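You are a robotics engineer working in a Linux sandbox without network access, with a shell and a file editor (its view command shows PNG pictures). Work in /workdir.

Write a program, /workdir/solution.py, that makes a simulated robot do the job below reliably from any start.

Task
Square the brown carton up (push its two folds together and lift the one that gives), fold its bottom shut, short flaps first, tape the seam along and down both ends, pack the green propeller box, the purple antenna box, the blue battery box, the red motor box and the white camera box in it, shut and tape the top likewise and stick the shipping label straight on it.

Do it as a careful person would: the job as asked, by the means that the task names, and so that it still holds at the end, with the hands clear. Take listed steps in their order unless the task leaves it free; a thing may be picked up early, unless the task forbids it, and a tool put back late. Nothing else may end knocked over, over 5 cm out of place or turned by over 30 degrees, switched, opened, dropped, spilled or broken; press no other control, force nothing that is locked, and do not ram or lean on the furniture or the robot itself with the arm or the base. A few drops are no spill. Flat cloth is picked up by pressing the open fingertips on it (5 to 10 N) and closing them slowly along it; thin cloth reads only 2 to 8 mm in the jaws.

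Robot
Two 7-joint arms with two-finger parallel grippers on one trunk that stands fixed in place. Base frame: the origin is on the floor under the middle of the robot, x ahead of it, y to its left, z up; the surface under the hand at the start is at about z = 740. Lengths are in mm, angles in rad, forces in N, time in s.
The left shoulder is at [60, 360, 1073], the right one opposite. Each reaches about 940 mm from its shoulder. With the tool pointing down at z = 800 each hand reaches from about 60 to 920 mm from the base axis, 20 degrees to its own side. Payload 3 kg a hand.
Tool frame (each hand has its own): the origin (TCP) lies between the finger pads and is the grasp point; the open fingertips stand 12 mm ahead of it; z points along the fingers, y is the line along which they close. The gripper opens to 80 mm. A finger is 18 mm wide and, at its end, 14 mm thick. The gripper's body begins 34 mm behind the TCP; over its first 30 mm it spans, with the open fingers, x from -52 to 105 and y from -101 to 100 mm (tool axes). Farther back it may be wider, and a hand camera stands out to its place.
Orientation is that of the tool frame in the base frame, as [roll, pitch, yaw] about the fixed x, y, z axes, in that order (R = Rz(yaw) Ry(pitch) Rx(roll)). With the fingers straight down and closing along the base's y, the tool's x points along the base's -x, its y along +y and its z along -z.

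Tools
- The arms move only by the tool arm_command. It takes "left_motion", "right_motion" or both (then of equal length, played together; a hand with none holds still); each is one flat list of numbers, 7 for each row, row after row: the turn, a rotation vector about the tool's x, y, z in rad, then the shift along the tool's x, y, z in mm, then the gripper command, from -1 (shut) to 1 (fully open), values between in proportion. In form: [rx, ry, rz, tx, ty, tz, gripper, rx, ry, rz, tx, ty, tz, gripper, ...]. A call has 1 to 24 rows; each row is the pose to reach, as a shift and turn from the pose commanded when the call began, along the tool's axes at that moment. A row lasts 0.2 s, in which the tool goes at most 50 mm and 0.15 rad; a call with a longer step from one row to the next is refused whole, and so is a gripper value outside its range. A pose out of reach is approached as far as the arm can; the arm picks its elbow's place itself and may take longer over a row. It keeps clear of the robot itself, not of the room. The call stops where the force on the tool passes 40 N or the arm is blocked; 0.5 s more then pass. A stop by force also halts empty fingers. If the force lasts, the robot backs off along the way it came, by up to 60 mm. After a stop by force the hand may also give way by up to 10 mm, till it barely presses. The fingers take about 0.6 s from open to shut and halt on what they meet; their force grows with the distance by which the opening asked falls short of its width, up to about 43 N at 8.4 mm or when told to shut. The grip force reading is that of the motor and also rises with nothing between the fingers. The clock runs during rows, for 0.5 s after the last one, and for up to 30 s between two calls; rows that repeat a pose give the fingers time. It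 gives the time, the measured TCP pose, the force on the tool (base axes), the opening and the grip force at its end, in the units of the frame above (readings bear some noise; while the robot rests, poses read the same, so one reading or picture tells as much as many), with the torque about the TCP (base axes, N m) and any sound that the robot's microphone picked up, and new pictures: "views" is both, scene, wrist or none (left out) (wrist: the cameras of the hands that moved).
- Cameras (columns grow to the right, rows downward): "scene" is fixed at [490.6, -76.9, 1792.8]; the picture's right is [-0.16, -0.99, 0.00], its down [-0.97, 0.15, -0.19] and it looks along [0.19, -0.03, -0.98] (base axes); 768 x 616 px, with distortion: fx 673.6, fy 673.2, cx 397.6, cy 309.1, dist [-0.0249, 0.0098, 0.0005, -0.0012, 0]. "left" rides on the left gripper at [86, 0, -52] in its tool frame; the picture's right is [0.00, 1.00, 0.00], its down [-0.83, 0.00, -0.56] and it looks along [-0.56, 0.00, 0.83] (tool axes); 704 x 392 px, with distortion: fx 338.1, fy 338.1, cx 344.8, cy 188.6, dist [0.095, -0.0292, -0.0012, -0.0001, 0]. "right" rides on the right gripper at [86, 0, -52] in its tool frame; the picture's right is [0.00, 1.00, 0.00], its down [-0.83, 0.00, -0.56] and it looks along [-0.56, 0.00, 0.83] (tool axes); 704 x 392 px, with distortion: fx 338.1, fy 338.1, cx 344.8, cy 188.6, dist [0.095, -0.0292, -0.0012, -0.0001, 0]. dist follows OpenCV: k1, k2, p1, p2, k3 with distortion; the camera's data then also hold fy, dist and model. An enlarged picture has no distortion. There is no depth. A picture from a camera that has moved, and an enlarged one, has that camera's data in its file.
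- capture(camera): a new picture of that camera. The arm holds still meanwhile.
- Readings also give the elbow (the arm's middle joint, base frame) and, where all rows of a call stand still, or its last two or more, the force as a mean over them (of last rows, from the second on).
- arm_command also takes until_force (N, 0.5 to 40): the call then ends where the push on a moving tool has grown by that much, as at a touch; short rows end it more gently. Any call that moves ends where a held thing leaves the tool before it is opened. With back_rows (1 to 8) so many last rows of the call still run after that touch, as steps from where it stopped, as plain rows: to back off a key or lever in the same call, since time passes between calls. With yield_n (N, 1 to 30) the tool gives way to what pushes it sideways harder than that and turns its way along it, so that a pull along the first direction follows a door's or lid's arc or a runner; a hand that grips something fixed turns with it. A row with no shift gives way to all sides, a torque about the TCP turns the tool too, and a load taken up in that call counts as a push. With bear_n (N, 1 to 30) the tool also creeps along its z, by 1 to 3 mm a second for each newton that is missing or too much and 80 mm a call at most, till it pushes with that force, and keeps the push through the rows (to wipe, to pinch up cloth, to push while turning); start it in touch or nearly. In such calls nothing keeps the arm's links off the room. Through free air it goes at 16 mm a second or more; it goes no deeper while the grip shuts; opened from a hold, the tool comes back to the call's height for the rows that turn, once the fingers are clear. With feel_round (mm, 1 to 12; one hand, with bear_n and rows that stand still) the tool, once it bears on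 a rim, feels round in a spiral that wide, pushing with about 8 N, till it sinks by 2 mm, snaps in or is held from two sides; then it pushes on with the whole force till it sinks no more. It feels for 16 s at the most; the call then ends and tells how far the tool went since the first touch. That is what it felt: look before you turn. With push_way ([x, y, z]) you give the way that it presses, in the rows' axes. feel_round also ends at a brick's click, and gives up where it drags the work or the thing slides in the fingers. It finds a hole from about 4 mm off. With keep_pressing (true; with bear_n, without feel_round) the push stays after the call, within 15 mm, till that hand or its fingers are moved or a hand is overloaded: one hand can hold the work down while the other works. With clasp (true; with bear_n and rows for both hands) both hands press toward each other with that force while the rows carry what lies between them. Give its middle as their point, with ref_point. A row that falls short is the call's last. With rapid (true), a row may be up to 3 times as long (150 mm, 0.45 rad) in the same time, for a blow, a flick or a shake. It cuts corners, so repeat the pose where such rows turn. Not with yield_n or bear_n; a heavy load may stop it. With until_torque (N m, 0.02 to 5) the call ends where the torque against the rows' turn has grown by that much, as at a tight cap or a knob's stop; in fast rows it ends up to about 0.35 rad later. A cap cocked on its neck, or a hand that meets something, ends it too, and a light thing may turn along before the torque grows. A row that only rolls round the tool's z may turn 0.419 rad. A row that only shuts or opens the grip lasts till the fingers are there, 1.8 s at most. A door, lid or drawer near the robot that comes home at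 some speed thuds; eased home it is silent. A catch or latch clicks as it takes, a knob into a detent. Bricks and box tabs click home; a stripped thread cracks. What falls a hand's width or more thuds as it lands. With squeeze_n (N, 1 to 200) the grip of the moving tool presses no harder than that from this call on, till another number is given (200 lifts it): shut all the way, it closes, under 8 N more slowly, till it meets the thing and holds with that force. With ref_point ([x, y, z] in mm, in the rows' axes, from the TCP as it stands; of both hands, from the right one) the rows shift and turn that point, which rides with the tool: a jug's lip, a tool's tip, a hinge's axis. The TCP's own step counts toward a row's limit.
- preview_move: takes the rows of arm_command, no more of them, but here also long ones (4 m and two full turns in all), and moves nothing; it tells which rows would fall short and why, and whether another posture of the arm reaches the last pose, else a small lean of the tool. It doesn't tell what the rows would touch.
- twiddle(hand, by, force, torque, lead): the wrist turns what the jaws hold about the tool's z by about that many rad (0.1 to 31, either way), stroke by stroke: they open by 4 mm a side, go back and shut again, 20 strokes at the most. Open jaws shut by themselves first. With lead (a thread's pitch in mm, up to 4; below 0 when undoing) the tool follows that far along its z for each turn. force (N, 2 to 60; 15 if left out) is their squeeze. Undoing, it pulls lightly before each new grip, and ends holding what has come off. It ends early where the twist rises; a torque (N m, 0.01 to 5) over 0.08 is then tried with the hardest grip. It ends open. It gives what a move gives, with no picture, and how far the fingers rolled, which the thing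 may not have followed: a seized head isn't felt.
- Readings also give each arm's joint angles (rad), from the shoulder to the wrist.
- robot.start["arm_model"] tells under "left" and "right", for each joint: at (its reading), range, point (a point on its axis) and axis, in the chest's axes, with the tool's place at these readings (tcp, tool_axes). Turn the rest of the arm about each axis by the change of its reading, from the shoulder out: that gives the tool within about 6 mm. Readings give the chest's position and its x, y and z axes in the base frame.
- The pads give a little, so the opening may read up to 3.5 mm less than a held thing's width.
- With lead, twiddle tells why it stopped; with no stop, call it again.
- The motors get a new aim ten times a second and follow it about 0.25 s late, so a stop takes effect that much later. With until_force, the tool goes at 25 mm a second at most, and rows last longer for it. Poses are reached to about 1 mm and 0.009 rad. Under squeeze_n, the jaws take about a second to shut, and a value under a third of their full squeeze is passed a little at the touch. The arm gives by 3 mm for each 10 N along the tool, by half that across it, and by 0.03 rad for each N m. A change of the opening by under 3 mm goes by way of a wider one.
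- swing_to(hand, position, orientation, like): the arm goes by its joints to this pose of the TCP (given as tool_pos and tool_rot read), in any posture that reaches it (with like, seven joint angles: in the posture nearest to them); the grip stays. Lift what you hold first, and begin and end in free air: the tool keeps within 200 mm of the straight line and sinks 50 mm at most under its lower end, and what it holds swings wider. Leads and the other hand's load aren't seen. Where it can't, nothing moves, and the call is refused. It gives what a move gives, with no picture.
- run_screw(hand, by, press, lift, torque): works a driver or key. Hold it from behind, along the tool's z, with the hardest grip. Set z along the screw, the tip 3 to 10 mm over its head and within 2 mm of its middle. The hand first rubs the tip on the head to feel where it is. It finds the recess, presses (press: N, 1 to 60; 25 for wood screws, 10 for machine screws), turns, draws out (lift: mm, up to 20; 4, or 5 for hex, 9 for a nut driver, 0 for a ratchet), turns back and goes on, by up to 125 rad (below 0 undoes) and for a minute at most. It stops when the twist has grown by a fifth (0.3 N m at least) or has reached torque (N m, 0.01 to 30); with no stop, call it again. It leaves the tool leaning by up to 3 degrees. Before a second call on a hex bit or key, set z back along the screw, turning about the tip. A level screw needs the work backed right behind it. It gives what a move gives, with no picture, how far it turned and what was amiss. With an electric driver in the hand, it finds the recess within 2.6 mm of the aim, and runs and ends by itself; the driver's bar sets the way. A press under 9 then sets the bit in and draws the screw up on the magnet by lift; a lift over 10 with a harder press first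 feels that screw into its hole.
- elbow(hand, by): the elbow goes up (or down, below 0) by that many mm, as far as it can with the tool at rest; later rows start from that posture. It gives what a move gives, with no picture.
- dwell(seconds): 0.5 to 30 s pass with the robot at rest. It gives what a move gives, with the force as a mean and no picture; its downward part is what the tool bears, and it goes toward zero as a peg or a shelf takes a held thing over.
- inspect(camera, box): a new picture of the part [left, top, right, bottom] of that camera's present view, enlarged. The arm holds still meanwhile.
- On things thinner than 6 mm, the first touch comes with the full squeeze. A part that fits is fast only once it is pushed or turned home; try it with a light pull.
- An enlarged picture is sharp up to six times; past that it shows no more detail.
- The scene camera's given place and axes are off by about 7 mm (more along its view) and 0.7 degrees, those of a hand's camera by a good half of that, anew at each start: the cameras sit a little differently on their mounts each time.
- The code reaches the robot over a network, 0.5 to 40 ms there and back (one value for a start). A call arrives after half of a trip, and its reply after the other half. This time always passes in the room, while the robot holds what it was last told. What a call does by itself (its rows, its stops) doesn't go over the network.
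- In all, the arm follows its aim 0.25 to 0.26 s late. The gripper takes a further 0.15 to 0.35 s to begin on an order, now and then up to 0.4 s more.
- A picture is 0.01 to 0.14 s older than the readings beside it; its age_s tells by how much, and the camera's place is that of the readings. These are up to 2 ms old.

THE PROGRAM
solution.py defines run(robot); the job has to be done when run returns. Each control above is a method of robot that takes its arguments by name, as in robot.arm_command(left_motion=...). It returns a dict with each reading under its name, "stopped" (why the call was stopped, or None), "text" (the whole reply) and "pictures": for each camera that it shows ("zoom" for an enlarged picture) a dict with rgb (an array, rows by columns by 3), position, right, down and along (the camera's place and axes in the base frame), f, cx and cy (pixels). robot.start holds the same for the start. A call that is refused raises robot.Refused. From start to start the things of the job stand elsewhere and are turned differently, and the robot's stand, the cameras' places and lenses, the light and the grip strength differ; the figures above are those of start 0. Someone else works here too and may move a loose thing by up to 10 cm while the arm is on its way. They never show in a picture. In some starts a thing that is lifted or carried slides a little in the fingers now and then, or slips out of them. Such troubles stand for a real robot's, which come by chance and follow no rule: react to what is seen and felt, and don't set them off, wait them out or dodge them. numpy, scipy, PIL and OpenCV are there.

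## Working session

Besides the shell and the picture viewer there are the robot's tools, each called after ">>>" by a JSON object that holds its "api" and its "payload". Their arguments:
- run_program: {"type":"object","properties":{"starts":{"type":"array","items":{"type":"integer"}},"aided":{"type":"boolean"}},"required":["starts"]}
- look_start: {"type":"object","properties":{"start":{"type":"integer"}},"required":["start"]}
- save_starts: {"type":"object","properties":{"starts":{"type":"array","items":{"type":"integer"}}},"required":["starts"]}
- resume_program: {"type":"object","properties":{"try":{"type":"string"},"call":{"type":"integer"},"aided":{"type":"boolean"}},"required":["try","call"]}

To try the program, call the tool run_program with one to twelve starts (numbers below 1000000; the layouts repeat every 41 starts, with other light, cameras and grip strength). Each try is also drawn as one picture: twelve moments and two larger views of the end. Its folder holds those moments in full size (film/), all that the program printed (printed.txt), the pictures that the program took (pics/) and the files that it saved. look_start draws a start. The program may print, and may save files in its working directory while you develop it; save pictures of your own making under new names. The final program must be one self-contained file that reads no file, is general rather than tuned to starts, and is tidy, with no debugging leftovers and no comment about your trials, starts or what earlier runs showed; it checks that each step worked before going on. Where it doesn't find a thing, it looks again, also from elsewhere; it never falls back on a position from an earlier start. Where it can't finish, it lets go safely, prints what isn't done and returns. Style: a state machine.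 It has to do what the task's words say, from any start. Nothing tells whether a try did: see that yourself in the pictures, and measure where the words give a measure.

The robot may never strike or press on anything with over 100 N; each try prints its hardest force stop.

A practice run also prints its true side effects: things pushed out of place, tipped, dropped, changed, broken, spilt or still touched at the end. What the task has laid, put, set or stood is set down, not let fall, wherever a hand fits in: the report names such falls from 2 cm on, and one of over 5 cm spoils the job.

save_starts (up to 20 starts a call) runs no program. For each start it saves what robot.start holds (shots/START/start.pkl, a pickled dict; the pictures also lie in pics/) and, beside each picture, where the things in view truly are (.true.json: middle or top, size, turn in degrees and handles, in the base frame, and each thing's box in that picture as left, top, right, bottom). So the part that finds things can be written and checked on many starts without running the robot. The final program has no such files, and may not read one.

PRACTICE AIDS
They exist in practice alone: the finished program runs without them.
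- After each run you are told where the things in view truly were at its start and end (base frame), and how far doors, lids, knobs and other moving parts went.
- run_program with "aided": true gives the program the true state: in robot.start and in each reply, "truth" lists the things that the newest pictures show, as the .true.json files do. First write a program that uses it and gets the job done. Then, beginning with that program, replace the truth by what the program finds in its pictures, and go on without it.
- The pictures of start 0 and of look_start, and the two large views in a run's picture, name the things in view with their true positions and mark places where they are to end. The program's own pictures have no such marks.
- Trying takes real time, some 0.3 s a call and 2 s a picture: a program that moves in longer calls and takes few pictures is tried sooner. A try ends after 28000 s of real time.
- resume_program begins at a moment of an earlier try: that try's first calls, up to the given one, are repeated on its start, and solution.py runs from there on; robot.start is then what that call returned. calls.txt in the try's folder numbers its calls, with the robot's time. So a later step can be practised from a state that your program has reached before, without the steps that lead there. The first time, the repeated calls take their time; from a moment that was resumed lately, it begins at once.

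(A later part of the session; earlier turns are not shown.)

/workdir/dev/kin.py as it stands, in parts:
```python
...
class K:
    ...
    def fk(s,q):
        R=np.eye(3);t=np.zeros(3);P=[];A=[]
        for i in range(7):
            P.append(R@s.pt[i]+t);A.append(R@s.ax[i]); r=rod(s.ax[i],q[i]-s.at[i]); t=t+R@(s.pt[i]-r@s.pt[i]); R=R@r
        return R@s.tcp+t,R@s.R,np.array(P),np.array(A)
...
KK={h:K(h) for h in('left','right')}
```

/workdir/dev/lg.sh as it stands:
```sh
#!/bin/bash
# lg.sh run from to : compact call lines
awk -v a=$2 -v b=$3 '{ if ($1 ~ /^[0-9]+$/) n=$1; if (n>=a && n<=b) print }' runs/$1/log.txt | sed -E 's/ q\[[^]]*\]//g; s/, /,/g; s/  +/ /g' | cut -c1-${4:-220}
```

View /workdir/runs/078_start35/film.png

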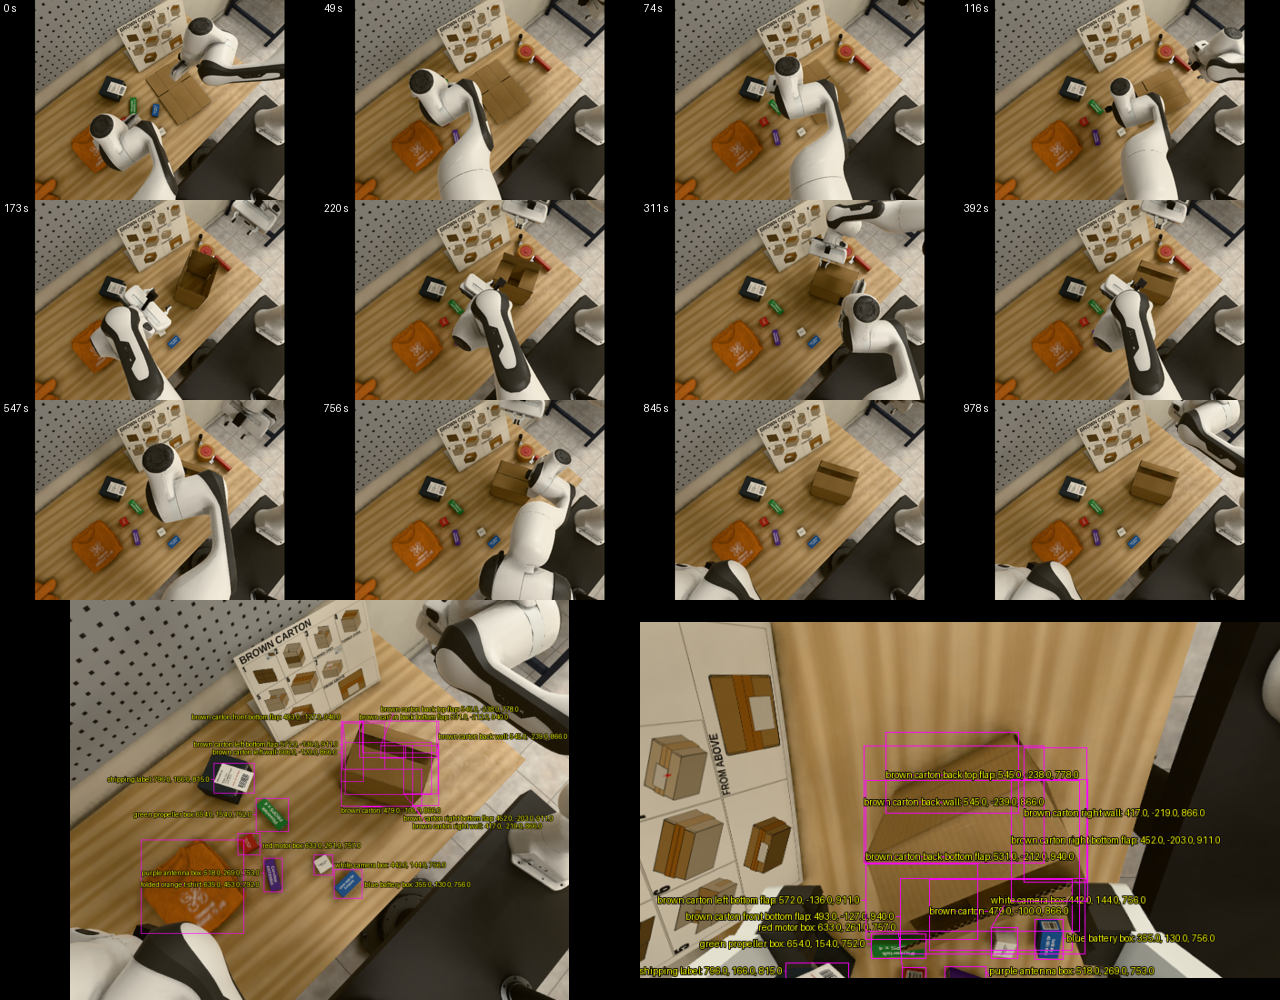

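```bash
cd /workdir && cat dev/kin.py | head -60; grep -n "left the tool\|TROUBLE" runs/078_start35/log.txt | cut -c1-120 | head -12; Q=1 dev/lg.sh 078_start35 425 450 260
```

```text
import numpy as np,pickle
exec(open('/workdir/dev/base0.py').read())
M=pickle.load(open('/workdir/shots/0/start.pkl','rb'))['arm_model']
def rod(a,t):
    K=np.array([[0,-a[2],a[1]],[a[2],0,-a[0]],[-a[1],a[0],0]]); return np.eye(3)+np.sin(t)*K+(1-np.cos(t))*K@K
class K:
    def __init__(s,h):
        m=M[h]; s.at=np.array(m['at']); s.rng=np.array(m['range']); s.pt=np.array(m['point'])+[0,0,1073]; s.ax=np.array([unit(a) for a in m['axis']]); s.tcp=np.array(m['tcp'])+[0,0,1073]; s.R=np.array(m['tool_axes']).T
        s.mid=s.rng.mean(1); s.half=np.diff(s.rng)[:,0]/2
    def fk(s,q):
        R=np.eye(3);t=np.zeros(3);P=[];A=[]
        for i in range(7):
            P.append(R@s.pt[i]+t);A.append(R@s.ax[i]); r=rod(s.ax[i],q[i]-s.at[i]); t=t+R@(s.pt[i]-r@s.pt[i]); R=R@r
        return R@s.tcp+t,R@s.R,np.array(P),np.array(A)
    def ik(s,p,R,q,n=40,null=.05):
        q=np.array(q,float)
        for k in range(n):
            t,Q,P,A=s.fk(q); e=np.r_[(p-t)/300,Rot.from_matrix(R@Q.T).as_rotvec()]
            J=np.vstack([np.cross(A,t-P).T/300,A.T]); Ji=J.T@np.linalg.inv(J@J.T+1e-3*np.eye(6))
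            u=(q-s.mid)/s.half; g=-null*(u**7*3+u*.1)
            d=Ji@e+(np.eye(7)-Ji@J)@g*(k<n-3); d*=min(1,.3/np.abs(d).max())
            q=np.clip(q+d,s.rng[:,0],s.rng[:,1])
        t,Q,P,A=s.fk(q); return q,np.linalg.norm(p-t)+100*np.linalg.norm(Rot.from_matrix(R@Q.T).as_rotvec())
    def margin(s,q): return np.minimum(q-s.rng[:,0],s.rng[:,1]-q).min()
    def plan(s,poses,tries=25,top=3,seed=0):
        rg=np.random.default_rng(seed); res=[]
        for k in range(tries):
            q=s.at if k==0 else s.mid+s.half*rg.uniform(-.7,.7,7)
            q,e=s.ik(*poses[0][:2],q,60)
            if e>1: continue
            Qs=[q]
            for w in poses[1:]:
                q,e=s.ik(*w[:2],q,10,.03)
                if e>3: break
                Qs.append(q)
            else:
                el=min(s.fk(q)[2][3][2] for q in Qs)
                if el>950: res.append((min(s.margin(q) for q in Qs),el,min(s.fk(q)[2][4][2] for q in Qs),Qs))
        res.sort(key=lambda r:-r[0]); out=[]
        for r in res:
            if all(np.abs(r[3][0]-o[3][0]).max()>.6 for o in out): out.append(r)
        for r in out[:top]: print('  margin %.2f elbowz %d wristz %d'%r[:3],r[3][0],'->',r[3][len(r[3])//2],'->',r[3][-1])
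        if not out: print('  none')
        return out
KK={h:K(h) for h in('left','right')}
223:TROUBLE take_gun Trouble('stopped in row 3 (left hand): the arm was blocked (hand on something outside); the command
285:TROUBLE take_gun Trouble('stopped in row 2 (left hand): the arm was blocked (hand on something outside); the command
350:TROUBLE take_gun Trouble('stopped in row 3 (left hand): the arm was blocked (hand on something outside); the command
412:TROUBLE take_gun Trouble('stopped in row 2 (left hand): the arm was blocked (hand on something outside); the command
478:TROUBLE take_gun Trouble('stopped in row 3 (left hand): the arm was blocked (hand on something outside); the command
536:TROUBLE take_gun Trouble('stopped in row 3 (left hand): the arm was blocked (hand on something outside); the command
602:TROUBLE take_gun Trouble('stopped in row 1 (left hand): the arm was blocked (hand on something outside); the command
639:TROUBLE fetch_gun Trouble('the gun thing is not to be seen')
680:TROUBLE fetch_gun Trouble('the gun thing is not to be seen')
715:TROUBLE fetch_gun Trouble('the gun thing is not to be seen')
750:TROUBLE fetch_gun Trouble('the gun thing is not to be seen')
785:TROUBLE fetch_gun Trouble('the gun thing is not to be seen')
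425 t806 let_go:1842>withdraw:1828 | L [499.2,478.9,1146.4] F[-0.6,0.5,-1.1] o79.4
426 t811 let_go:1842>unload:1833>set_down:1759>travel:1653>travel:1309 | R [538.0,-437.5,803.5] F[0.4,-0.4,0.1] o80.0
427 t812 let_go:1842>unload:1833>set_down:1760 | R [540.4,-438.6,790.1] F[0.5,0.2,-0.3] o80.0
428 t815 let_go:1842>unload:1833>set_down:1761>touch:1257 | R [540.6,-440.0,760.5] F[-0.1,0.1,0.1] o80.0
429 t816 let_go:1842>unload:1833>set_down:1763>grip:1266 | R [540.6,-440.1,760.5] F[0.0,0.1,-0.6] o60.1
430 t817 let_go:1842>unload:1833>set_down:1764 | R [527.1,-439.8,799.1] F[0.2,0.3,0.1] o60.1
431 t818 let_go:1842>unload:1835>grip:1266 | R [527.6,-440.3,799.2] F[0.5,-0.1,0.9] o60.1
432 t819 let_go:1842>unload:1835>grip:1266 | L [499.0,478.5,1146.6] F[-0.7,0.0,0.1] o79.4
433 t821 let_go:1842>travel:1304>rise:1277 | R [526.4,-441.8,1107.8] F[0.6,-0.4,-0.3] o60.1
434 t824 let_go:1842>travel:1309 | R [500.8,-580.6,1110.9] F[0.1,-0.6,0.3] o79.9
435 t826 let_go:1842>travel:1309 | L [500.2,482.6,1107.5] F[0.3,0.5,-1.1] o79.4
436 t828 let_go:1842>travel:1309 | R [500.7,-580.0,1109.8] F[-0.6,-0.6,-0.2] o79.9
STATE fetch_gun call 436 t 828
437 t831 fetch_gun:2129>locate_carton:1690>pictures_from:1656>travel:1653>travel:1309 | L [512.7,3.2,1155.1] F[0.2,0.3,-0.4] o79.4 | R [512.9,-345.0,1158.2] F[0.2,-0.2,0.1] o79.9
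438 t831 capture fetch_gun:2129>locate_carton:1690>pictures_from:1657>look:767>capture:760 left
439 t831 capture fetch_gun:2129>locate_carton:1690>pictures_from:1657>look:767>capture:760 right
 fit inverted [513.4,-169.9,29.2] [100.0,87.0,54.0,53.0] skew 4.0 ev 0.52 rad 0 cpu 1.5
 fit inverted [513.0,-170.3,29.3] [83.0,95.0,54.0,50.0] skew 3.6 ev 0.49 rad 0 cpu 1.0
 FIT inv [513.4,-169.9,29.2] [99,86,53,52] sk4 ev 0.52 cpu 3 true y-152 t90 mid[511.5,-169.5] bbf=53.3 bw=92.6 fbf=53.3 lbf=92.8 lw=87.4 rbf=93.7 rw=87.4
440 t837 fetch_gun:2130>rest:1744>travel:1653>travel:1309 | L [503.0,481.0,1113.8] F[0.6,-0.1,-0.2] o79.4
441 t837 capture fetch_gun:2131>find:1723>look:767>capture:760 right
 sure [593.8,-407.0,6.4] e0.00 c0.00 s0.00
 REC gun False [579.4,-421.4,0.4] 0 err [999.0] cpu 0.2 true ([579.0,-422.0,769.0],0.0,0)
442 t841 fetch_gun:2131>find:1726>pictures_from:1656>travel:1653>travel:1309 | R [459.1,-421.0,1099.6] F[-0.4,0.3,0.1] o79.9
443 t841 capture fetch_gun:2131>find:1726>pictures_from:1657>look:767>capture:760 right
 sure [601.6,-433.2,-5.1] e0.02 c0.00 s1.00
 REC gun False [579.4,-421.4,0.4] 0 err [999.0] cpu 0.3 true ([579.0,-422.0,769.0],0.0,0)
444 t845 fetch_gun:2131>find:1726>pictures_from:1656>travel:1653>travel:1309 | R [580.2,-542.0,1098.0] F[-0.1,-0.3,1.2] o79.9
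445 t845 capture fetch_gun:2131>find:1726>pictures_from:1657>look:767>capture:760 right
 sure [565.7,-431.0,6.1] e0.01 c0.00 s1.00
 REC gun False [579.4,-421.4,0.4] 0 err [999.0] cpu 0.3 true ([579.0,-422.0,769.0],0.0,0)
446 t847 fetch_gun:2131>find:1726>pictures_from:1656>travel:1653>travel:1309 | R [541.1,-631.3,1128.1] F[-0.7,-0.8,-0.2] o79.9
447 t847 capture fetch_gun:2131>find:1726>pictures_from:1657>look:767>capture:760 right
 sure [566.5,-423.7,-3.5] e0.02 c0.00 s1.00
 REC gun False [579.4,-421.4,0.4] 0 err [999.0] cpu 0.3 true ([579.0,-422.0,769.0],0.0,0)
448 t850 fetch_gun:2131>find:1726>pictures_from:1656>travel:1653>travel:1309 | R [537.6,-329.4,1132.5] F[-0.2,-0.3,-0.7] o79.9
449 t850 capture fetch_gun:2131>find:1726>pictures_from:1657>look:767>capture:760 right
 sure [585.8,-439.7,-6.6] e0.00 c0.13 s0.20
 REC gun False [579.4,-421.4,0.4] 0 err [999.0] cpu 0.3 true ([579.0,-422.0,769.0],0.0,0)
TROUBLE fetch_gun Trouble('the gun thing is not to be seen')
450 t851 let_go:1842>withdraw:1828 | R [537.2,-326.5,1166.1] F[0.0,0.3,-1.1] o79.9
```

```bash
cd /workdir && Q=1 dev/lg.sh 078_start35 412 425 300; Q=1 dev/lg.sh 078_start35 179 188 260
```

```text
412 t787 capture fetch_gun:2129>locate_carton:1690>pictures_from:1657>look:767>capture:760 left
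413 t787 capture fetch_gun:2129>locate_carton:1690>pictures_from:1657>look:767>capture:760 right
 fit inverted [512.8,-170.2,29.5] [90.0,90.0,90.0,90.0] skew 3.7 ev 0.36 rad 0 cpu 0.6
 fit inverted [513.1,-170.4,29.2] [99.0,98.0,53.0,53.0] skew 3.7 ev 0.51 rad 0 cpu 0.9
 FIT inv [513.1,-170.4,29.2] [99,97,53,53] sk4 ev 0.53 cpu 2 true y-152 t90 mid[511.5,-169.5] bbf=53.3 bw=92.6 fbf=53.3 lbf=92.8 lw=87.4 rbf=93.7 rw=87.4
414 t791 fetch_gun:2130>rest:1744>travel:1653>travel:1309 | L [499.9,479.3,1111.7] F[0.0,-0.4,0.2] o79.4
415 t791 capture fetch_gun:2131>find:1723>look:767>capture:760 right
 sure [593.8,-407.0,6.4] e0.00 c0.00 s0.00
 REC gun False [579.4,-421.4,0.4] 0 err [999.0] cpu 0.3 true ([579.0,-422.0,769.0],0.0,0)
416 t795 fetch_gun:2131>find:1726>pictures_from:1656>travel:1653>travel:1309 | R [457.4,-421.9,1099.6] F[0.2,-0.5,-0.3] o80.0
417 t795 capture fetch_gun:2131>find:1726>pictures_from:1657>look:767>capture:760 right
 sure [598.9,-440.7,-4.6] e0.02 c0.00 s1.00
 REC gun False [579.4,-421.4,0.4] 0 err [999.0] cpu 0.3 true ([579.0,-422.0,769.0],0.0,0)
418 t800 fetch_gun:2131>find:1726>pictures_from:1656>travel:1653>travel:1309 | R [579.0,-543.2,1099.2] F[-0.5,0.5,0.2] o80.0
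419 t800 capture fetch_gun:2131>find:1726>pictures_from:1657>look:767>capture:760 right
 sure [564.8,-431.3,6.3] e0.01 c0.00 s1.00
 REC gun False [579.4,-421.4,0.4] 0 err [999.0] cpu 0.3 true ([579.0,-422.0,769.0],0.0,0)
420 t802 fetch_gun:2131>find:1726>pictures_from:1656>travel:1653>travel:1309 | R [540.6,-630.3,1128.9] F[0.3,0.0,0.2] o80.0
421 t802 capture fetch_gun:2131>find:1726>pictures_from:1657>look:767>capture:760 right
 sure [566.7,-425.7,-4.1] e0.03 c0.00 s1.00
 REC gun False [579.4,-421.4,0.4] 0 err [999.0] cpu 0.2 true ([579.0,-422.0,769.0],0.0,0)
422 t805 fetch_gun:2131>find:1726>pictures_from:1656>travel:1653>travel:1309 | R [540.3,-330.0,1129.9] F[-0.3,-0.5,-0.6] o80.0
423 t805 capture fetch_gun:2131>find:1726>pictures_from:1657>look:767>capture:760 right
 sure [597.1,-430.5,-3.0] e0.01 c0.12 s0.25
 REC gun False [579.4,-421.4,0.4] 0 err [999.0] cpu 0.2 true ([579.0,-422.0,769.0],0.0,0)
TROUBLE fetch_gun Trouble('the gun thing is not to be seen')
424 t806 let_go:1842>withdraw:1828 | R [541.4,-327.1,1165.6] F[-0.1,-0.1,0.0] o80.0
425 t806 let_go:1842>withdraw:1828 | L [499.2,478.9,1146.4] F[-0.6,0.5,-1.1] o79.4
179 t334 take_gun:2052 | (l F[0.0,0.0,9.0]) | R [539.7,-436.0,769.1] F[0.0,-0.9,0.4] o21.9 STOP stopped in row 2 (left hand): the arm was blocked (hand on something outside); the commanded pose is now the m
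TROUBLE take_gun Trouble('stopped in row 2 (left hand): the arm was blocked (hand on something outside); the commanded pose is now the measured one')
180 t334 let_go:1842>withdraw:1828 | (l F[-1.0,-0.0,8.0]) | R [530.9,-437.0,801.7] F[-0.8,0.6,-3.4] o21.9
181 t335 let_go:1842>withdraw:1828 | L [433.1,-207.7,965.6] F[0.6,0.3,-0.6] o79.9 | (r F[0.0,0.0,-4.0])
182 t340 let_go:1842>unload:1832>rise:1277 | R [530.0,-436.4,1169.0] F[-0.2,-0.2,-4.0] o21.9
183 t343 let_go:1842>unload:1833>set_down:1759>travel:1653>travel:1309 | R [542.1,-439.2,805.4] F[0.5,-0.8,-4.1] o21.9
184 t345 let_go:1842>unload:1833>set_down:1760 | R [539.1,-437.5,791.4] F[0.6,-0.1,-4.5] o21.9
185 t347 let_go:1842>unload:1833>set_down:1761>touch:1257 | R [538.7,-437.5,769.6] F[-0.2,0.1,-2.3] o21.9 STOP stopped in row 9 (right hand): the force on the tool changed by as much as was asked; the commanded pose now l
186 t349 let_go:1842>unload:1833>set_down:1763>grip:1266 | R [538.4,-437.3,769.8] F[1.4,0.9,1.3] o60.1
187 t350 let_go:1842>unload:1833>set_down:1764 | R [525.8,-436.5,807.4] F[1.0,-0.6,-0.1] o60.1
188 t351 let_go:1842>unload:1835>grip:1266 | R [525.8,-436.5,807.4] F[-0.2,0.4,0.1] o60.1
```

```bash
cd /workdir && Q=1 dev/lg.sh 078_start35 396 411 330
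```

```text
396 t761 capture take_gun:2047>reach_for:1734>find:1723>look:767>capture:760 right
 sure [579.4,-421.4,0.4] e0.71 c0.79 s0.76
 sure [579.4,-421.4,0.4] e0.71 c0.79 s0.76
 rec gun True [579.4,-421.4,0.4] 0 err [0.4,0.6,0.4] cpu 0.2 true ([579.0,-422.0,769.0],0.0,0)
397 t764 take_gun:2051>pick_up:1747 | (l F[-0.0,-1.0,12.0]) | R [530.0,-438.2,801.8] F[-1.6,1.6,0.3] o59.8
398 t764 take_gun:2051>pick_up:1748 | (l F[1.0,-0.0,12.0]) | R [531.2,-439.1,793.6] F[1.0,0.3,0.7] o59.8
399 t766 take_gun:2051>pick_up:1749 | (l F[1.0,-0.0,13.0]) | R [538.2,-440.0,769.7] F[-0.4,1.0,2.0] o59.8
400 t768 take_gun:2051>pick_up:1751>grip:1266 | (l F[0.0,-0.0,11.0]) | R [538.1,-440.1,769.8] F[-0.3,0.4,5.1] o21.6
401 t769 take_gun:2052 | (l F[0.0,-0.0,8.0]) | R [537.9,-440.3,769.8] F[0.2,-0.3,-0.3] o21.6 STOP stopped in row 1 (left hand): the arm was blocked (hand on something outside); the commanded pose is now the m
TROUBLE take_gun Trouble('stopped in row 1 (left hand): the arm was blocked (hand on something outside); the commanded pose is now the measured one')
402 t770 let_go:1842>withdraw:1828 | (l F[-0.0,1.0,8.0]) | R [528.9,-439.6,803.0] F[-0.3,0.8,-4.4] o21.6
403 t770 let_go:1842>withdraw:1828 | L [436.7,-210.2,967.2] F[0.5,-0.2,0.3] o79.4 | (r F[-0.0,0.0,-5.0])
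404 t772 let_go:1842>unload:1832>rise:1277 | R [528.9,-440.0,803.5] F[0.1,-0.3,-4.3] o21.6 STOP stopped in row 1 (left hand): the arm was blocked (arm near the other arm); the commanded pose is now the meas
405 t773 let_go:1842>unload:1835>grip:1266 | L [436.9,-210.2,967.4] F[0.9,0.0,-0.4] o79.4 | (r F[-0.0,-0.0,-4.0])
406 t774 let_go:1842>travel:1304>rise:1277 | R [528.9,-440.0,803.5] F[0.2,0.6,-4.0] o21.6 STOP stopped in row 1 (left hand): the arm was blocked (arm near the other arm); the commanded pose is now the meas
407 t776 let_go:1842>travel:1304>rise:1277 | L [436.8,-209.5,1109.7] F[0.2,0.4,0.7] o79.4
408 t779 let_go:1842>travel:1309 | L [501.7,478.9,1109.6] F[-0.4,0.3,-0.4] o79.4 | (r F[1.0,0.0,-4.0])
409 t781 let_go:1842>travel:1304>rise:1277 | R [528.7,-441.9,1108.5] F[0.4,-0.3,-5.0] o21.6
410 t784 let_go:1842>travel:1309 | R [499.8,-577.4,1112.8] F[0.1,-0.3,0.1] o80.0 TEXT heard: thud,thud,thud
STATE fetch_gun call 410 t 784
411 t787 fetch_gun:2129>locate_carton:1690>pictures_from:1656>travel:1653>travel:1309 | L [511.9,6.9,1159.0] F[-0.6,0.5,0.3] o79.4 | R [510.5,-342.8,1154.8] F[-0.4,0.2,0.1] o80.0
```

```bash
cd /workdir && cat > dev/near.py <<'E'
import re,glob,sys
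exec(open('/workdir/dev/kin.py').read())
def pts(h,q):
    t,R,P,A=KK[h].fk(q); z=R[:,2]
    # elbow, wrist centre, joint-7 centre
    w7=t-207*z; w6=P[5]-A[5]*((P[5]-w7)@A[5]); el=P[3]-A[3]*((P[3]-P[1])@A[3])
    return dict(t=t,R=R,el=el,w6=w6,w7=w7,a6=A[5],sh=P[1])
def seg(a,b,n=8): return a+(b-a)*np.linspace(0,1,n)[:,None]
def parts(p):
    return {'fore':seg(p['el'],p['w6'],12),'w6':seg(p['w6']-40*p['a6'],p['w6']+40*p['a6'],3),'w7':seg(p['w7']-60*p['R'][:,2],p['w7']+70*p['R'][:,2],5),'hand':seg(p['t']-70*p['R'][:,2]-80*p['R'][:,1],p['t']-70*p['R'][:,2]+80*p['R'][:,1],5),'cam':(p['t']+p['R']@[91,0,-62])[None]}
def dist(ql,qr):
    L,R=parts(pts('left',ql)),parts(pts('right',qr))
    return sorted((round(np.linalg.norm(L[a][:,None]-R[b],axis=-1).min()),a,b) for a in L for b in R)
if __name__=='__main__':
  for lg in sorted(glob.glob('/workdir/runs/07[1-9]*/log.txt')+glob.glob('/workdir/runs/0[89]*/log.txt')):
    q={}; best=None
    for l in open(lg):
        for m in re.finditer(r'\| ([LR]) \[.*?q(\[.*?\])',l): q[m[1]]=np.array(eval(m[2]))
        if re.match(r'\d+ t\d+ +take_gun',l) and len(q)==2:
            d=dist(q['L'],q['R']); b='blocked' in l
            if b or best is None or d[0]<best[0][0]: best=(d,b,l.split()[0],q['L'],q['R'])
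        elif best and l.startswith(('STATE','TROUBLE')):
            if best[0][0][0]<300: print(lg.split('/')[-2],best[2],'BLOCK' if best[1] else 'ok',best[0][:3],best[3][:3],best[4][:3])
            best=None
E
python dev/near.py | sed 's/, /,/g; s/'"'"'//g'
```

```text
071_start15 200 ok [(179,w7,fore),(230,hand,hand),(254,w6,fore)] [0.64 0.64 0.4 ] [ 0.09  0.78 -0.46]
071_start15 424 ok [(175,w7,fore),(230,w6,fore),(234,hand,hand)] [-1.61 -0.9   2.43] [ 0.16  0.88 -0.6 ]
071_start15 471 ok [(114,w7,hand),(184,w7,w7),(211,w7,w6)] [0.74 0.77 0.28] [ 0.16 -0.23 -0.04]
071_start15 513 ok [(115,w7,hand),(189,w7,w7),(213,w7,w6)] [0.75 0.78 0.28] [-0.13 -0.23  0.23]
071_start15 555 ok [(111,w7,hand),(184,w7,w7),(209,w7,w6)] [0.75 0.78 0.28] [-0.13 -0.24  0.23]
071_start28 169 ok [(200,w7,fore),(232,hand,hand),(268,w7,hand)] [0.87 0.43 0.04] [ 0.27  0.76 -0.55]
071_start28 395 ok [(220,w7,fore),(234,hand,hand),(271,w7,hand)] [0.47 0.61 0.48] [ 0.14  0.8  -0.29]
071_start3 169 ok [(115,hand,w6),(154,hand,fore),(155,cam,w6)] [0.68 0.69 0.43] [-0.65  0.4   0.39]
071_start3 396 ok [(95,hand,w6),(102,hand,fore),(127,w7,fore)] [-1.51 -0.98  2.34] [ 0.06  0.53 -0.2 ]
071_start3 466 ok [(105,hand,fore),(105,hand,w6),(140,hand,hand)] [0.82 0.83 0.26] [-0.12  0.52 -0.02]
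071_start33 179 ok [(192,hand,fore),(222,hand,w6),(225,w7,fore)] [0.57 0.73 0.57] [-0.36  0.81  0.08]
071_start33 253 ok [(166,hand,fore),(184,w7,fore),(222,hand,w6)] [0.92 0.66 0.12] [-0.19  0.83 -0.08]
071_start33 328 ok [(78,w7,hand),(144,w7,w6),(151,w7,w7)] [0.79 0.68 0.29] [ 0.12 -0.23 -0.01]
071_start35 134 BLOCK [(106,hand,hand),(113,hand,w6),(144,hand,fore)] [0.52 0.61 0.61] [-0.51  0.07  0.38]
071_start35 161 ok [(109,hand,hand),(124,hand,w6),(156,hand,fore)] [0.68 0.55 0.39] [-0.32  0.07  0.19]
071_start35 194 ok [(104,hand,hand),(125,hand,w6),(157,hand,fore)] [0.89 0.53 0.16] [-0.78  0.08  0.62]
071_start36 156 ok [(160,w7,fore),(205,w6,fore),(229,fore,fore)] [-1.59 -0.86  2.41] [ 0.01  0.74 -0.48]
071_start36 387 ok [(162,w7,fore),(235,hand,hand),(250,w6,fore)] [0.84 0.87 0.28] [ 0.07  0.81 -0.52]
071_start7 159 ok [(215,hand,fore),(232,w7,fore),(237,w6,fore)] [-1.42 -0.9   2.12] [-0.16  0.99 -0.17]
071_start7 379 ok [(163,w7,fore),(248,w6,fore),(261,fore,fore)] [0.56 0.78 0.5 ] [ 0.29  0.93 -0.81]
072_start17 191 ok [(161,hand,fore),(161,w7,fore),(232,cam,fore)] [0.91 0.58 0.15] [-0.07  0.9  -0.18]
073_start35 239 ok [(178,hand,hand),(188,hand,cam),(195,w7,fore)] [0.88 0.52 0.17] [ 0.02  0.62 -0.34]
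078_start13 138 ok [(151,hand,w6),(163,hand,fore),(208,w7,fore)] [-1.35 -0.96  2.  ] [-0.02  0.65 -0.11]
078_start15 191 ok [(179,hand,hand),(186,hand,cam),(198,w7,fore)] [0.65 0.63 0.39] [ 0.03  0.75 -0.4 ]
078_start15 448 ok [(185,hand,hand),(220,w7,fore),(224,hand,cam)] [-1.56 -0.95  2.35] [-0.13  0.79 -0.17]
078_start17 180 ok [(173,hand,fore),(195,w7,fore),(231,cam,fore)] [0.67 0.67 0.38] [-0.12  0.89 -0.13]
078_start17 400 ok [(177,w7,fore),(263,w6,fore),(270,hand,fore)] [0.64 0.79 0.41] [ 0.25  0.86 -0.74]
078_start17 483 ok [(181,hand,hand),(202,hand,cam),(227,w7,fore)] [ 0.98  0.75 -0.04] [-0.07  0.75 -0.27]
078_start2 166 ok [(177,hand,hand),(180,hand,cam),(226,w7,fore)] [-1.32 -0.96  2.  ] [-0.14  0.7  -0.12]
078_start2 465 ok [(185,hand,hand),(220,hand,cam),(233,w7,fore)] [ 1.04  0.68 -0.09] [-0.09  0.72 -0.19]
078_start25 106 BLOCK [(115,hand,w6),(133,cam,w6),(155,hand,fore)] [0.44 0.47 0.49] [-0.06  0.5   0.15]
078_start25 145 BLOCK [(117,hand,w6),(136,cam,w6),(155,hand,hand)] [ 1.33  0.47 -0.49] [0.03 0.35 0.05]
078_start25 185 BLOCK [(110,hand,w6),(117,cam,w6),(145,cam,fore)] [ 1.45  0.52 -0.62] [-0.01  0.41  0.12]
078_start25 225 ok [(118,cam,w6),(120,hand,w6),(150,cam,fore)] [ 1.46  0.53 -0.64] [-0.01  0.45  0.1 ]
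078_start25 453 BLOCK [(107,hand,hand),(118,hand,w6),(126,cam,w6)] [ 1.08  0.59 -0.21] [-0.05  0.46  0.14]
078_start25 494 BLOCK [(103,hand,hand),(113,hand,w6),(116,cam,w6)] [ 1.36  0.66 -0.51] [-0.03  0.45  0.12]
078_start25 539 BLOCK [(110,cam,w6),(111,hand,hand),(116,hand,w6)] [0.59 0.64 0.34] [-0.06  0.51  0.13]
078_start25 578 ok [(91,hand,hand),(112,cam,w6),(126,hand,w6)] [0.86 0.61 0.04] [-0.02  0.42  0.1 ]
078_start28 168 ok [(181,hand,hand),(189,hand,cam),(235,w7,fore)] [0.27 0.57 0.74] [-0.04  0.75 -0.12]
078_start28 398 ok [(187,hand,hand),(228,hand,cam),(234,w7,fore)] [-1.38 -0.86  2.21] [ 0.03  0.75 -0.19]
078_start33 169 ok [(194,hand,fore),(226,w7,fore),(233,hand,w6)] [0.67 0.65 0.43] [-0.35  0.81  0.07]
078_start33 397 ok [(176,w7,fore),(196,hand,fore),(229,hand,w6)] [-1.52 -0.95  2.37] [-0.14  0.83 -0.14]
078_start35 136 BLOCK [(136,hand,w6),(147,hand,hand),(173,hand,fore)] [0.56 0.61 0.53] [-0.55  0.21  0.34]
078_start35 179 BLOCK [(117,hand,w6),(139,cam,w6),(150,hand,fore)] [0.73 0.56 0.33] [-0.33  0.49  0.18]
078_start35 225 BLOCK [(130,hand,w6),(143,hand,hand),(166,cam,w6)] [0.93 0.55 0.09] [-0.59  0.21  0.38]
078_start35 268 BLOCK [(119,hand,w6),(138,cam,w6),(153,hand,fore)] [ 1.14  0.54 -0.15] [-0.35  0.47  0.19]
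078_start35 315 BLOCK [(124,hand,w6),(151,hand,hand),(155,cam,w6)] [ 1.36  0.58 -0.41] [-0.51  0.28  0.31]
078_start35 354 BLOCK [(128,hand,w6),(145,hand,hand),(165,hand,fore)] [ 1.45  0.61 -0.52] [-0.56  0.2   0.35]
078_start35 401 BLOCK [(116,hand,w6),(134,cam,w6),(150,hand,fore)] [0.58 0.61 0.52] [-0.39  0.5   0.24]
078_start39 219 ok [(167,hand,cam),(209,hand,hand),(214,w7,fore)] [0.6  0.62 0.44] [-0.05  0.63 -0.23]
078_start7 157 ok [(181,hand,hand),(184,hand,cam),(227,w7,fore)] [0.56 0.62 0.46] [-0.11  0.75 -0.16]
078_start7 391 ok [(175,w7,fore),(239,hand,hand),(263,w6,fore)] [0.61 0.76 0.43] [ 0.22  0.89 -0.65]
078_start7 464 ok [(185,hand,hand),(221,hand,cam),(228,w7,fore)] [0.83 0.72 0.16] [-0.19  0.8  -0.04]
```

```bash
cd /workdir; wc -l src/*; cat src/10_geometry.py src/20_shapes.py
```

```text
   139 src/10_geometry.py
   144 src/20_shapes.py
   524 src/30_vision.py
   352 src/40_paths.py
   180 src/50_arms.py
   250 src/60_planning.py
   683 src/70_job.py
  2272 total
"""Erect a flat carton, tape its bottom, pack five boxes, tape its top and label it.

Lengths are in mm, angles in degrees and forces in N, in the robot's base frame.
The file has five parts: geometry, shapes of the things, vision, arms, and the job's state machine.
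"""
import functools
import itertools
import math
from collections import Counter, namedtuple

import cv2
import numpy as np
from scipy.spatial.transform import Rotation

# ---------------------------------------------------------------- geometry

X, Y, Z = np.eye(3)
TABLE = 740.0
HANDS = ('left', 'right')
SIDE = {'left': 1, 'right': -1}


def unit(v):
    v = np.asarray(v, float)
    return v / np.linalg.norm(v, axis=-1, keepdims=True)


def rot(axis, degrees):
    """The matrix of a turn about a unit axis."""
    x, y, z = axis
    c, s = math.cos(math.radians(degrees)), math.sin(math.radians(degrees))
    k = 1 - c
    return np.array([[c + x * x * k, x * y * k - z * s, x * z * k + y * s],
                     [x * y * k + z * s, c + y * y * k, y * z * k - x * s],
                     [x * z * k - y * s, y * z * k + x * s, c + z * z * k]])


def wrap(angle, period=360):
    return (angle + period / 2) % period - period / 2


def at_height(point, z):
    return np.array([point[0], point[1], z], float)


class Place(namedtuple('Place', 'x y yaw')):
    """A place and heading on the table. Calling it maps local x, y and the height z to the base frame."""

    @property
    def axes(self):
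        cos, sin = math.cos(math.radians(self.yaw)), math.sin(math.radians(self.yaw))
        return np.array([[cos, -sin, 0], [sin, cos, 0], [0, 0, 1]])

    @property
    def xy(self):
        return np.array([self.x, self.y])

    def __call__(self, x=0.0, y=0.0, z=0.0):
        return self.all(np.array([x, y, z], float))

    def all(self, points):
        return points @ self.axes.T + [self.x, self.y, 0]

    def local(self, point):
        return (np.asarray(point) - self()) @ self.axes

    def moved(self, x=0.0, y=0.0, turn=0.0):
        return Place(*self(x, y)[:2], self.yaw + turn)

    def toward(self, other, share):
        return Place(*(np.array(self) + (np.array(other) - self) * share))

    def gap(self, other):
        return float(np.linalg.norm(self.xy - other.xy))


class Block:
    """A cuboid, given by its centre, half sizes and axes."""

    def __init__(self, centre, half, axes=np.eye(3), colour=None):
        self.centre, self.half = np.asarray(centre, float), np.asarray(half, float)
        self.axes, self.colour = axes, colour

    @classmethod
    def spanning(cls, xs, ys, zs, colour=None):
        ends = np.sort(np.array([xs, ys, zs], float))
        return cls(ends.mean(1), (ends[:, 1] - ends[:, 0]) / 2, colour=colour)

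    def carried(self, origin, axes):
        return Block(origin + axes @ self.centre, self.half, axes @ self.axes, self.colour)

    def grown(self, by):
        return Block(self.centre, np.maximum(self.half + by, 0.1), self.axes, self.colour)

    def corners(self):
        return self.centre + (CORNERS * self.half) @ self.axes.T

    def edges(self):
        return self.corners()[EDGES]

    def distance(self, points):
        """Signed distance of points from the surface."""
        out = np.abs((points - self.centre) @ self.axes) - self.half
        return np.linalg.norm(np.maximum(out, 0), axis=-1) + np.minimum(out.max(-1), 0)

    def blocks_sight(self, eye, points, reach=1.0):
        """Whether the lines from the eye to the points pass through, within that share of their length."""
        start, way = (eye - self.centre) @ self.axes, (points - eye) @ self.axes
        way = np.where(np.abs(way) < 1e-9, 1e-9, way)
        a, b = (-self.half - start) / way, (self.half - start) / way
        enter, leave = np.minimum(a, b).max(-1), np.maximum(a, b).min(-1)
        return (enter < leave) & (enter < reach) & (leave > 0)


CORNERS = np.array(list(itertools.product((-1, 1), repeat=3)))
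EDGES = np.array([(i, i | bit) for i in range(8) for bit in (1, 2, 4) if not i & bit])


def sample_lines(lines, spacing):
    """Points along line segments, as (segment number, share of its length)."""
    counts = np.round(np.linalg.norm(lines[:, 1] - lines[:, 0], axis=1) / spacing).astype(int)
    which = np.repeat(np.arange(len(lines)), counts)
    share = (np.arange(len(which)) - np.repeat(np.cumsum(counts) - counts, counts) + 0.5) / counts[which]
    return which, share


def points_on(lines, which, share):
    return lines[which, 0] + (lines[which, 1] - lines[which, 0]) * share[:, None]


def outline(corners):
    corners = np.asarray(corners, float)
    return list(zip(corners, np.roll(corners, -1, 0)))


def circle(x, y, z, radius, count=20):
    turn = np.linspace(0, 2 * np.pi, count, endpoint=False)
    return np.column_stack([x + radius * np.cos(turn), y + radius * np.sin(turn), np.full(count, z)])


# ---------------------------------------------------------------- shapes of the things

CARD = 3.6                      # thickness of the card
HALF_LONG, HALF_SHORT = 106.8, 76.8     # from the carton's middle to the middle of a wall
FLAP = 75.0
LONG_HINGE, SHORT_HINGE = 50.5, 46.9    # from half the walls' height to the flaps' hinges
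SHUT, AJAR = (90, 90, 90, 90), (90, 90, 50, 50)     # the angles of flaps that lie flat, and that have sprung back
MIDDLE = {'inverted': TABLE + 126.2, 'upright': TABLE + 52.2}    # half the walls' height
BOXES = {'green': (104, 36, 24), 'purple': (88, 28, 26), 'blue': (72, 38, 32),
         'red': (44, 44, 34), 'white': (40, 40, 32)}
LABEL_HEIGHT = TABLE + 75
# The tape gun in its own frame: the nose along +x, the side plate at -z.
HANDLE = Block.spanning((-152, -25), (-28.6, -6.6), (-13, 13), 'red')
GUN_HULL = [HANDLE, Block.spanning((-50, 154), (-64, -15), (-29, 29)), Block.spanning((-18, 90), (-15, 62), (-29, 29))]
ROLL, ROLLER = np.array([36, 8, 0]), np.array([142, -51, 0])
ROLLER_RADIUS = 12.0
# The ways in which the gun can lie: the height of its origin, its slope and its roll. Then the roll of the hand that
# tips it toward the first of them, and the height at which that hand can let go.
Lie = namedtuple('Lie', 'height slope roll tip release')
READY = Lie(29, 0, 0, 0, 29)
GUN_LIES = [READY, Lie(27, 0, 180, 75, 100), Lie(49, 21, -90, 50, 70), Lie(46, 6.7, 90, -50, 66)]


class Shape:
    """What a thing looks like about its place: solid blocks, further edges and spots of known colour.

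    The hull is the room that it takes, and the tops are points at which a finger can drag it.
    """

    def __init__(self, blocks=(), lines=(), spots=(), hull=None, spacing=8, tops=()):
        self.blocks, self.spots, self.spacing, self.tops = list(blocks), list(spots), spacing, tops
        self.lines = np.concatenate([b.edges() for b in blocks] + [np.reshape(lines, (-1, 2, 3))])
        self.hull = self.blocks if hull is None else hull


def box_shape(colour, size):
    length, width, height = size
    return Shape([Block([0, 0, TABLE + height / 2], [length / 2, width / 2, height / 2], colour=colour)], spacing=4,
                 tops=[(x, 0, TABLE + height) for x in (0, 16 - length / 2, length / 2 - 16)])


def flat_shape():
    """The folded carton: the short panel lies on top at +y, the long one at -y."""
    low, high = TABLE + 7.5, TABLE + 12
    lines = [([-125.5, -180, high], [125.5, -180, high]), ([-122, 180, low], [122, 180, low])]
    for s in (-1, 1):
        lines += [([s * 125.5, -180, high], [s * 125.5, 28, high]), ([s * 122, 32, high - 2], [s * 122, 180, low])]
        lines += [([s * 52, y, high - 1], [s * 122, y, high - 1]) for y in (28, 28, 32, 32)]
    inside = [(x, y, high) for x in (-105, 0, 105) for y in (-160, -60, 80, 160)]
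    return Shape(lines=lines, spots=[('brown', np.array(inside, float))],
                 hull=[Block.spanning((-126, 126), (-183, 183), (TABLE, high + 1))])


def carton_shape(attitude, flaps=(0, 0, 0, 0), skew=0.0):
    """The opened carton, its long walls along x when it stands and along y when it lies.

    The upper flaps at -x, +x, -y and +y, the first four blocks, are bent inward by the given angles.
    """
    lean = rot(Z, -skew)
    sides = [(X * s * HALF_LONG, lean @ rot(Z, 90 - 90 * s), 73, SHORT_HINGE) for s in (-1, 1)]
    sides += [(lean @ Y * s * HALF_SHORT, rot(Z, 90 * s), 105, LONG_HINGE) for s in (-1, 1)]
    below = 0 if attitude == 'upright' else FLAP
    blocks = []
    for (centre, axes, half, hinge), angle in zip(sides, flaps):
        bent = rot(Y, -angle)
        blocks.append(Block(Z * hinge + bent @ Z * FLAP / 2, (CARD / 2, half, FLAP / 2), bent).carried(centre, axes))
    for centre, axes, half, hinge in sides:
        blocks.append(Block(centre - Z * below / 2, (CARD / 2, half + 2, hinge + below / 2), axes))
    if attitude == 'lying':
        middle = TABLE + CARD / 2 + HALF_SHORT * np.cos(np.radians(skew))
        return Shape([b.carried(Z * middle, np.column_stack([Y, Z, X])) for b in blocks], spacing=10)
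    return Shape([b.carried(Z * MIDDLE[attitude], np.eye(3)) for b in blocks], spacing=10)


def gun_frame(lie):
    return (TABLE + lie.height) * Z, rot(Y, -lie.slope) @ rot(X, lie.roll)


def gun_shape(lie):
    """The tape gun as it shows from above."""
    origin, axes = gun_frame(lie)
    hub = origin + axes @ ROLL

    def upper(parts):
        """Those of some points or lines that lie above the roll's middle."""
        parts = origin + np.array(parts) @ axes.T
        return parts[parts[..., 2].reshape(len(parts), -1).min(1) > hub[2]]

    plate = [(x, y, -28) for x, y in ((-36, 22), (66, 22), (144, -48), (138, -58), (100, -48), (-35, -31))]
    lines = outline(plate) + outline(circle(*ROLLER[:2], 25, ROLLER_RADIUS, 10))
    for radius in (37, 54):
        lines += outline(circle(*ROLL[:2], 25, radius)) + outline(circle(*ROLL[:2], -25, radius))[1:9]
    spots = [('orange', upper([*circle(*ROLL[:2], 25, 46, 12), *circle(*ROLL[:2], -25, 46, 12)[1:6]]))]
    spots += [('red', upper(circle(*ROLL[:2], 25, 27, 12)))] * (lie == READY)
    return Shape([HANDLE.carried(origin, axes)], upper(lines), spots, [b.carried(origin, axes) for b in GUN_HULL],
                 spacing=6, tops=[hub + (54 if lie.slope else 28) * Z])


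def feeder_shape():
    """The label on its feeder, the free end at -x."""
    body = Block.spanning((-18, 88), (-58, 58), (TABLE, LABEL_HEIGHT - 1.5))
    label = Block.spanning((-50, 50), (-31, 31), (LABEL_HEIGHT - 0.2, LABEL_HEIGHT), 'white')
    beside = [(x, y, LABEL_HEIGHT) for x, y in ((0, 45), (0, -45), (40, 45), (40, -45), (70, 35), (70, 0), (70, -35))]
    return Shape([body, label], spots=[('dark', np.array(beside))], spacing=6,
                 hull=[Block.spanning((-27, 91), (-60, 60), (TABLE, LABEL_HEIGHT)), label])


def label_shape(z):
    return Shape([Block([0, 0, z], [50, 31, .1], colour='white')], spacing=5)


def board_shape():
    """The instruction board, its foot along y at x = 0."""
    axes = rot(Y, 28)
    face = Block(Z * TABLE + axes @ [1, 0, 148], (1, 210, 148), axes, 'white')
    return Shape([face], spacing=12, hull=[face.grown(2), Block.spanning((100, 193), (-210, 210), (TABLE, TABLE + 200))])


def shirts_shape():
    pile = Block.spanning((-122, 122), (-108, 108), (TABLE, TABLE + 62), 'orange')
    return Shape([pile], spacing=15, hull=[pile.grown(6)])


def pads_shape(opening):
    """Edges of the dark finger pads, in the tool's frame."""
    lines = []
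    for s in (-1, 1):
        face, back = s * (opening / 2 + 2), s * (opening / 2 + 9.2)
        lines += [([9.2, back, 9.3], [9.2, back, -4.3]), ([9.2, back - s * .3, -4.3], [-9.2, back - s * .3, -4.3]),
                  ([9.2, face, 10], [9.2, back - s, 10]), ([-9.2, face, -4.3], [-9.2, back, -4.3])]
    return np.array(lines, float)


def finger_blocks(opening):
    """The fingers, a little enlarged, in the tool's frame."""
    blocks = []
    for s in (-1, 1):
        face = opening / 2
        blocks += [Block.spanning((-11, 11), (s * (face - 2), s * (face + 16)), (-8, 13)),
                   Block.spanning((-12, 12), (s * (face + 4), s * (face + 22)), (-14, -2)),
                   Block.spanning((-12, 12), (s * (face + 6), s * (face + 29)), (-36, -9))]
    return blocks
```

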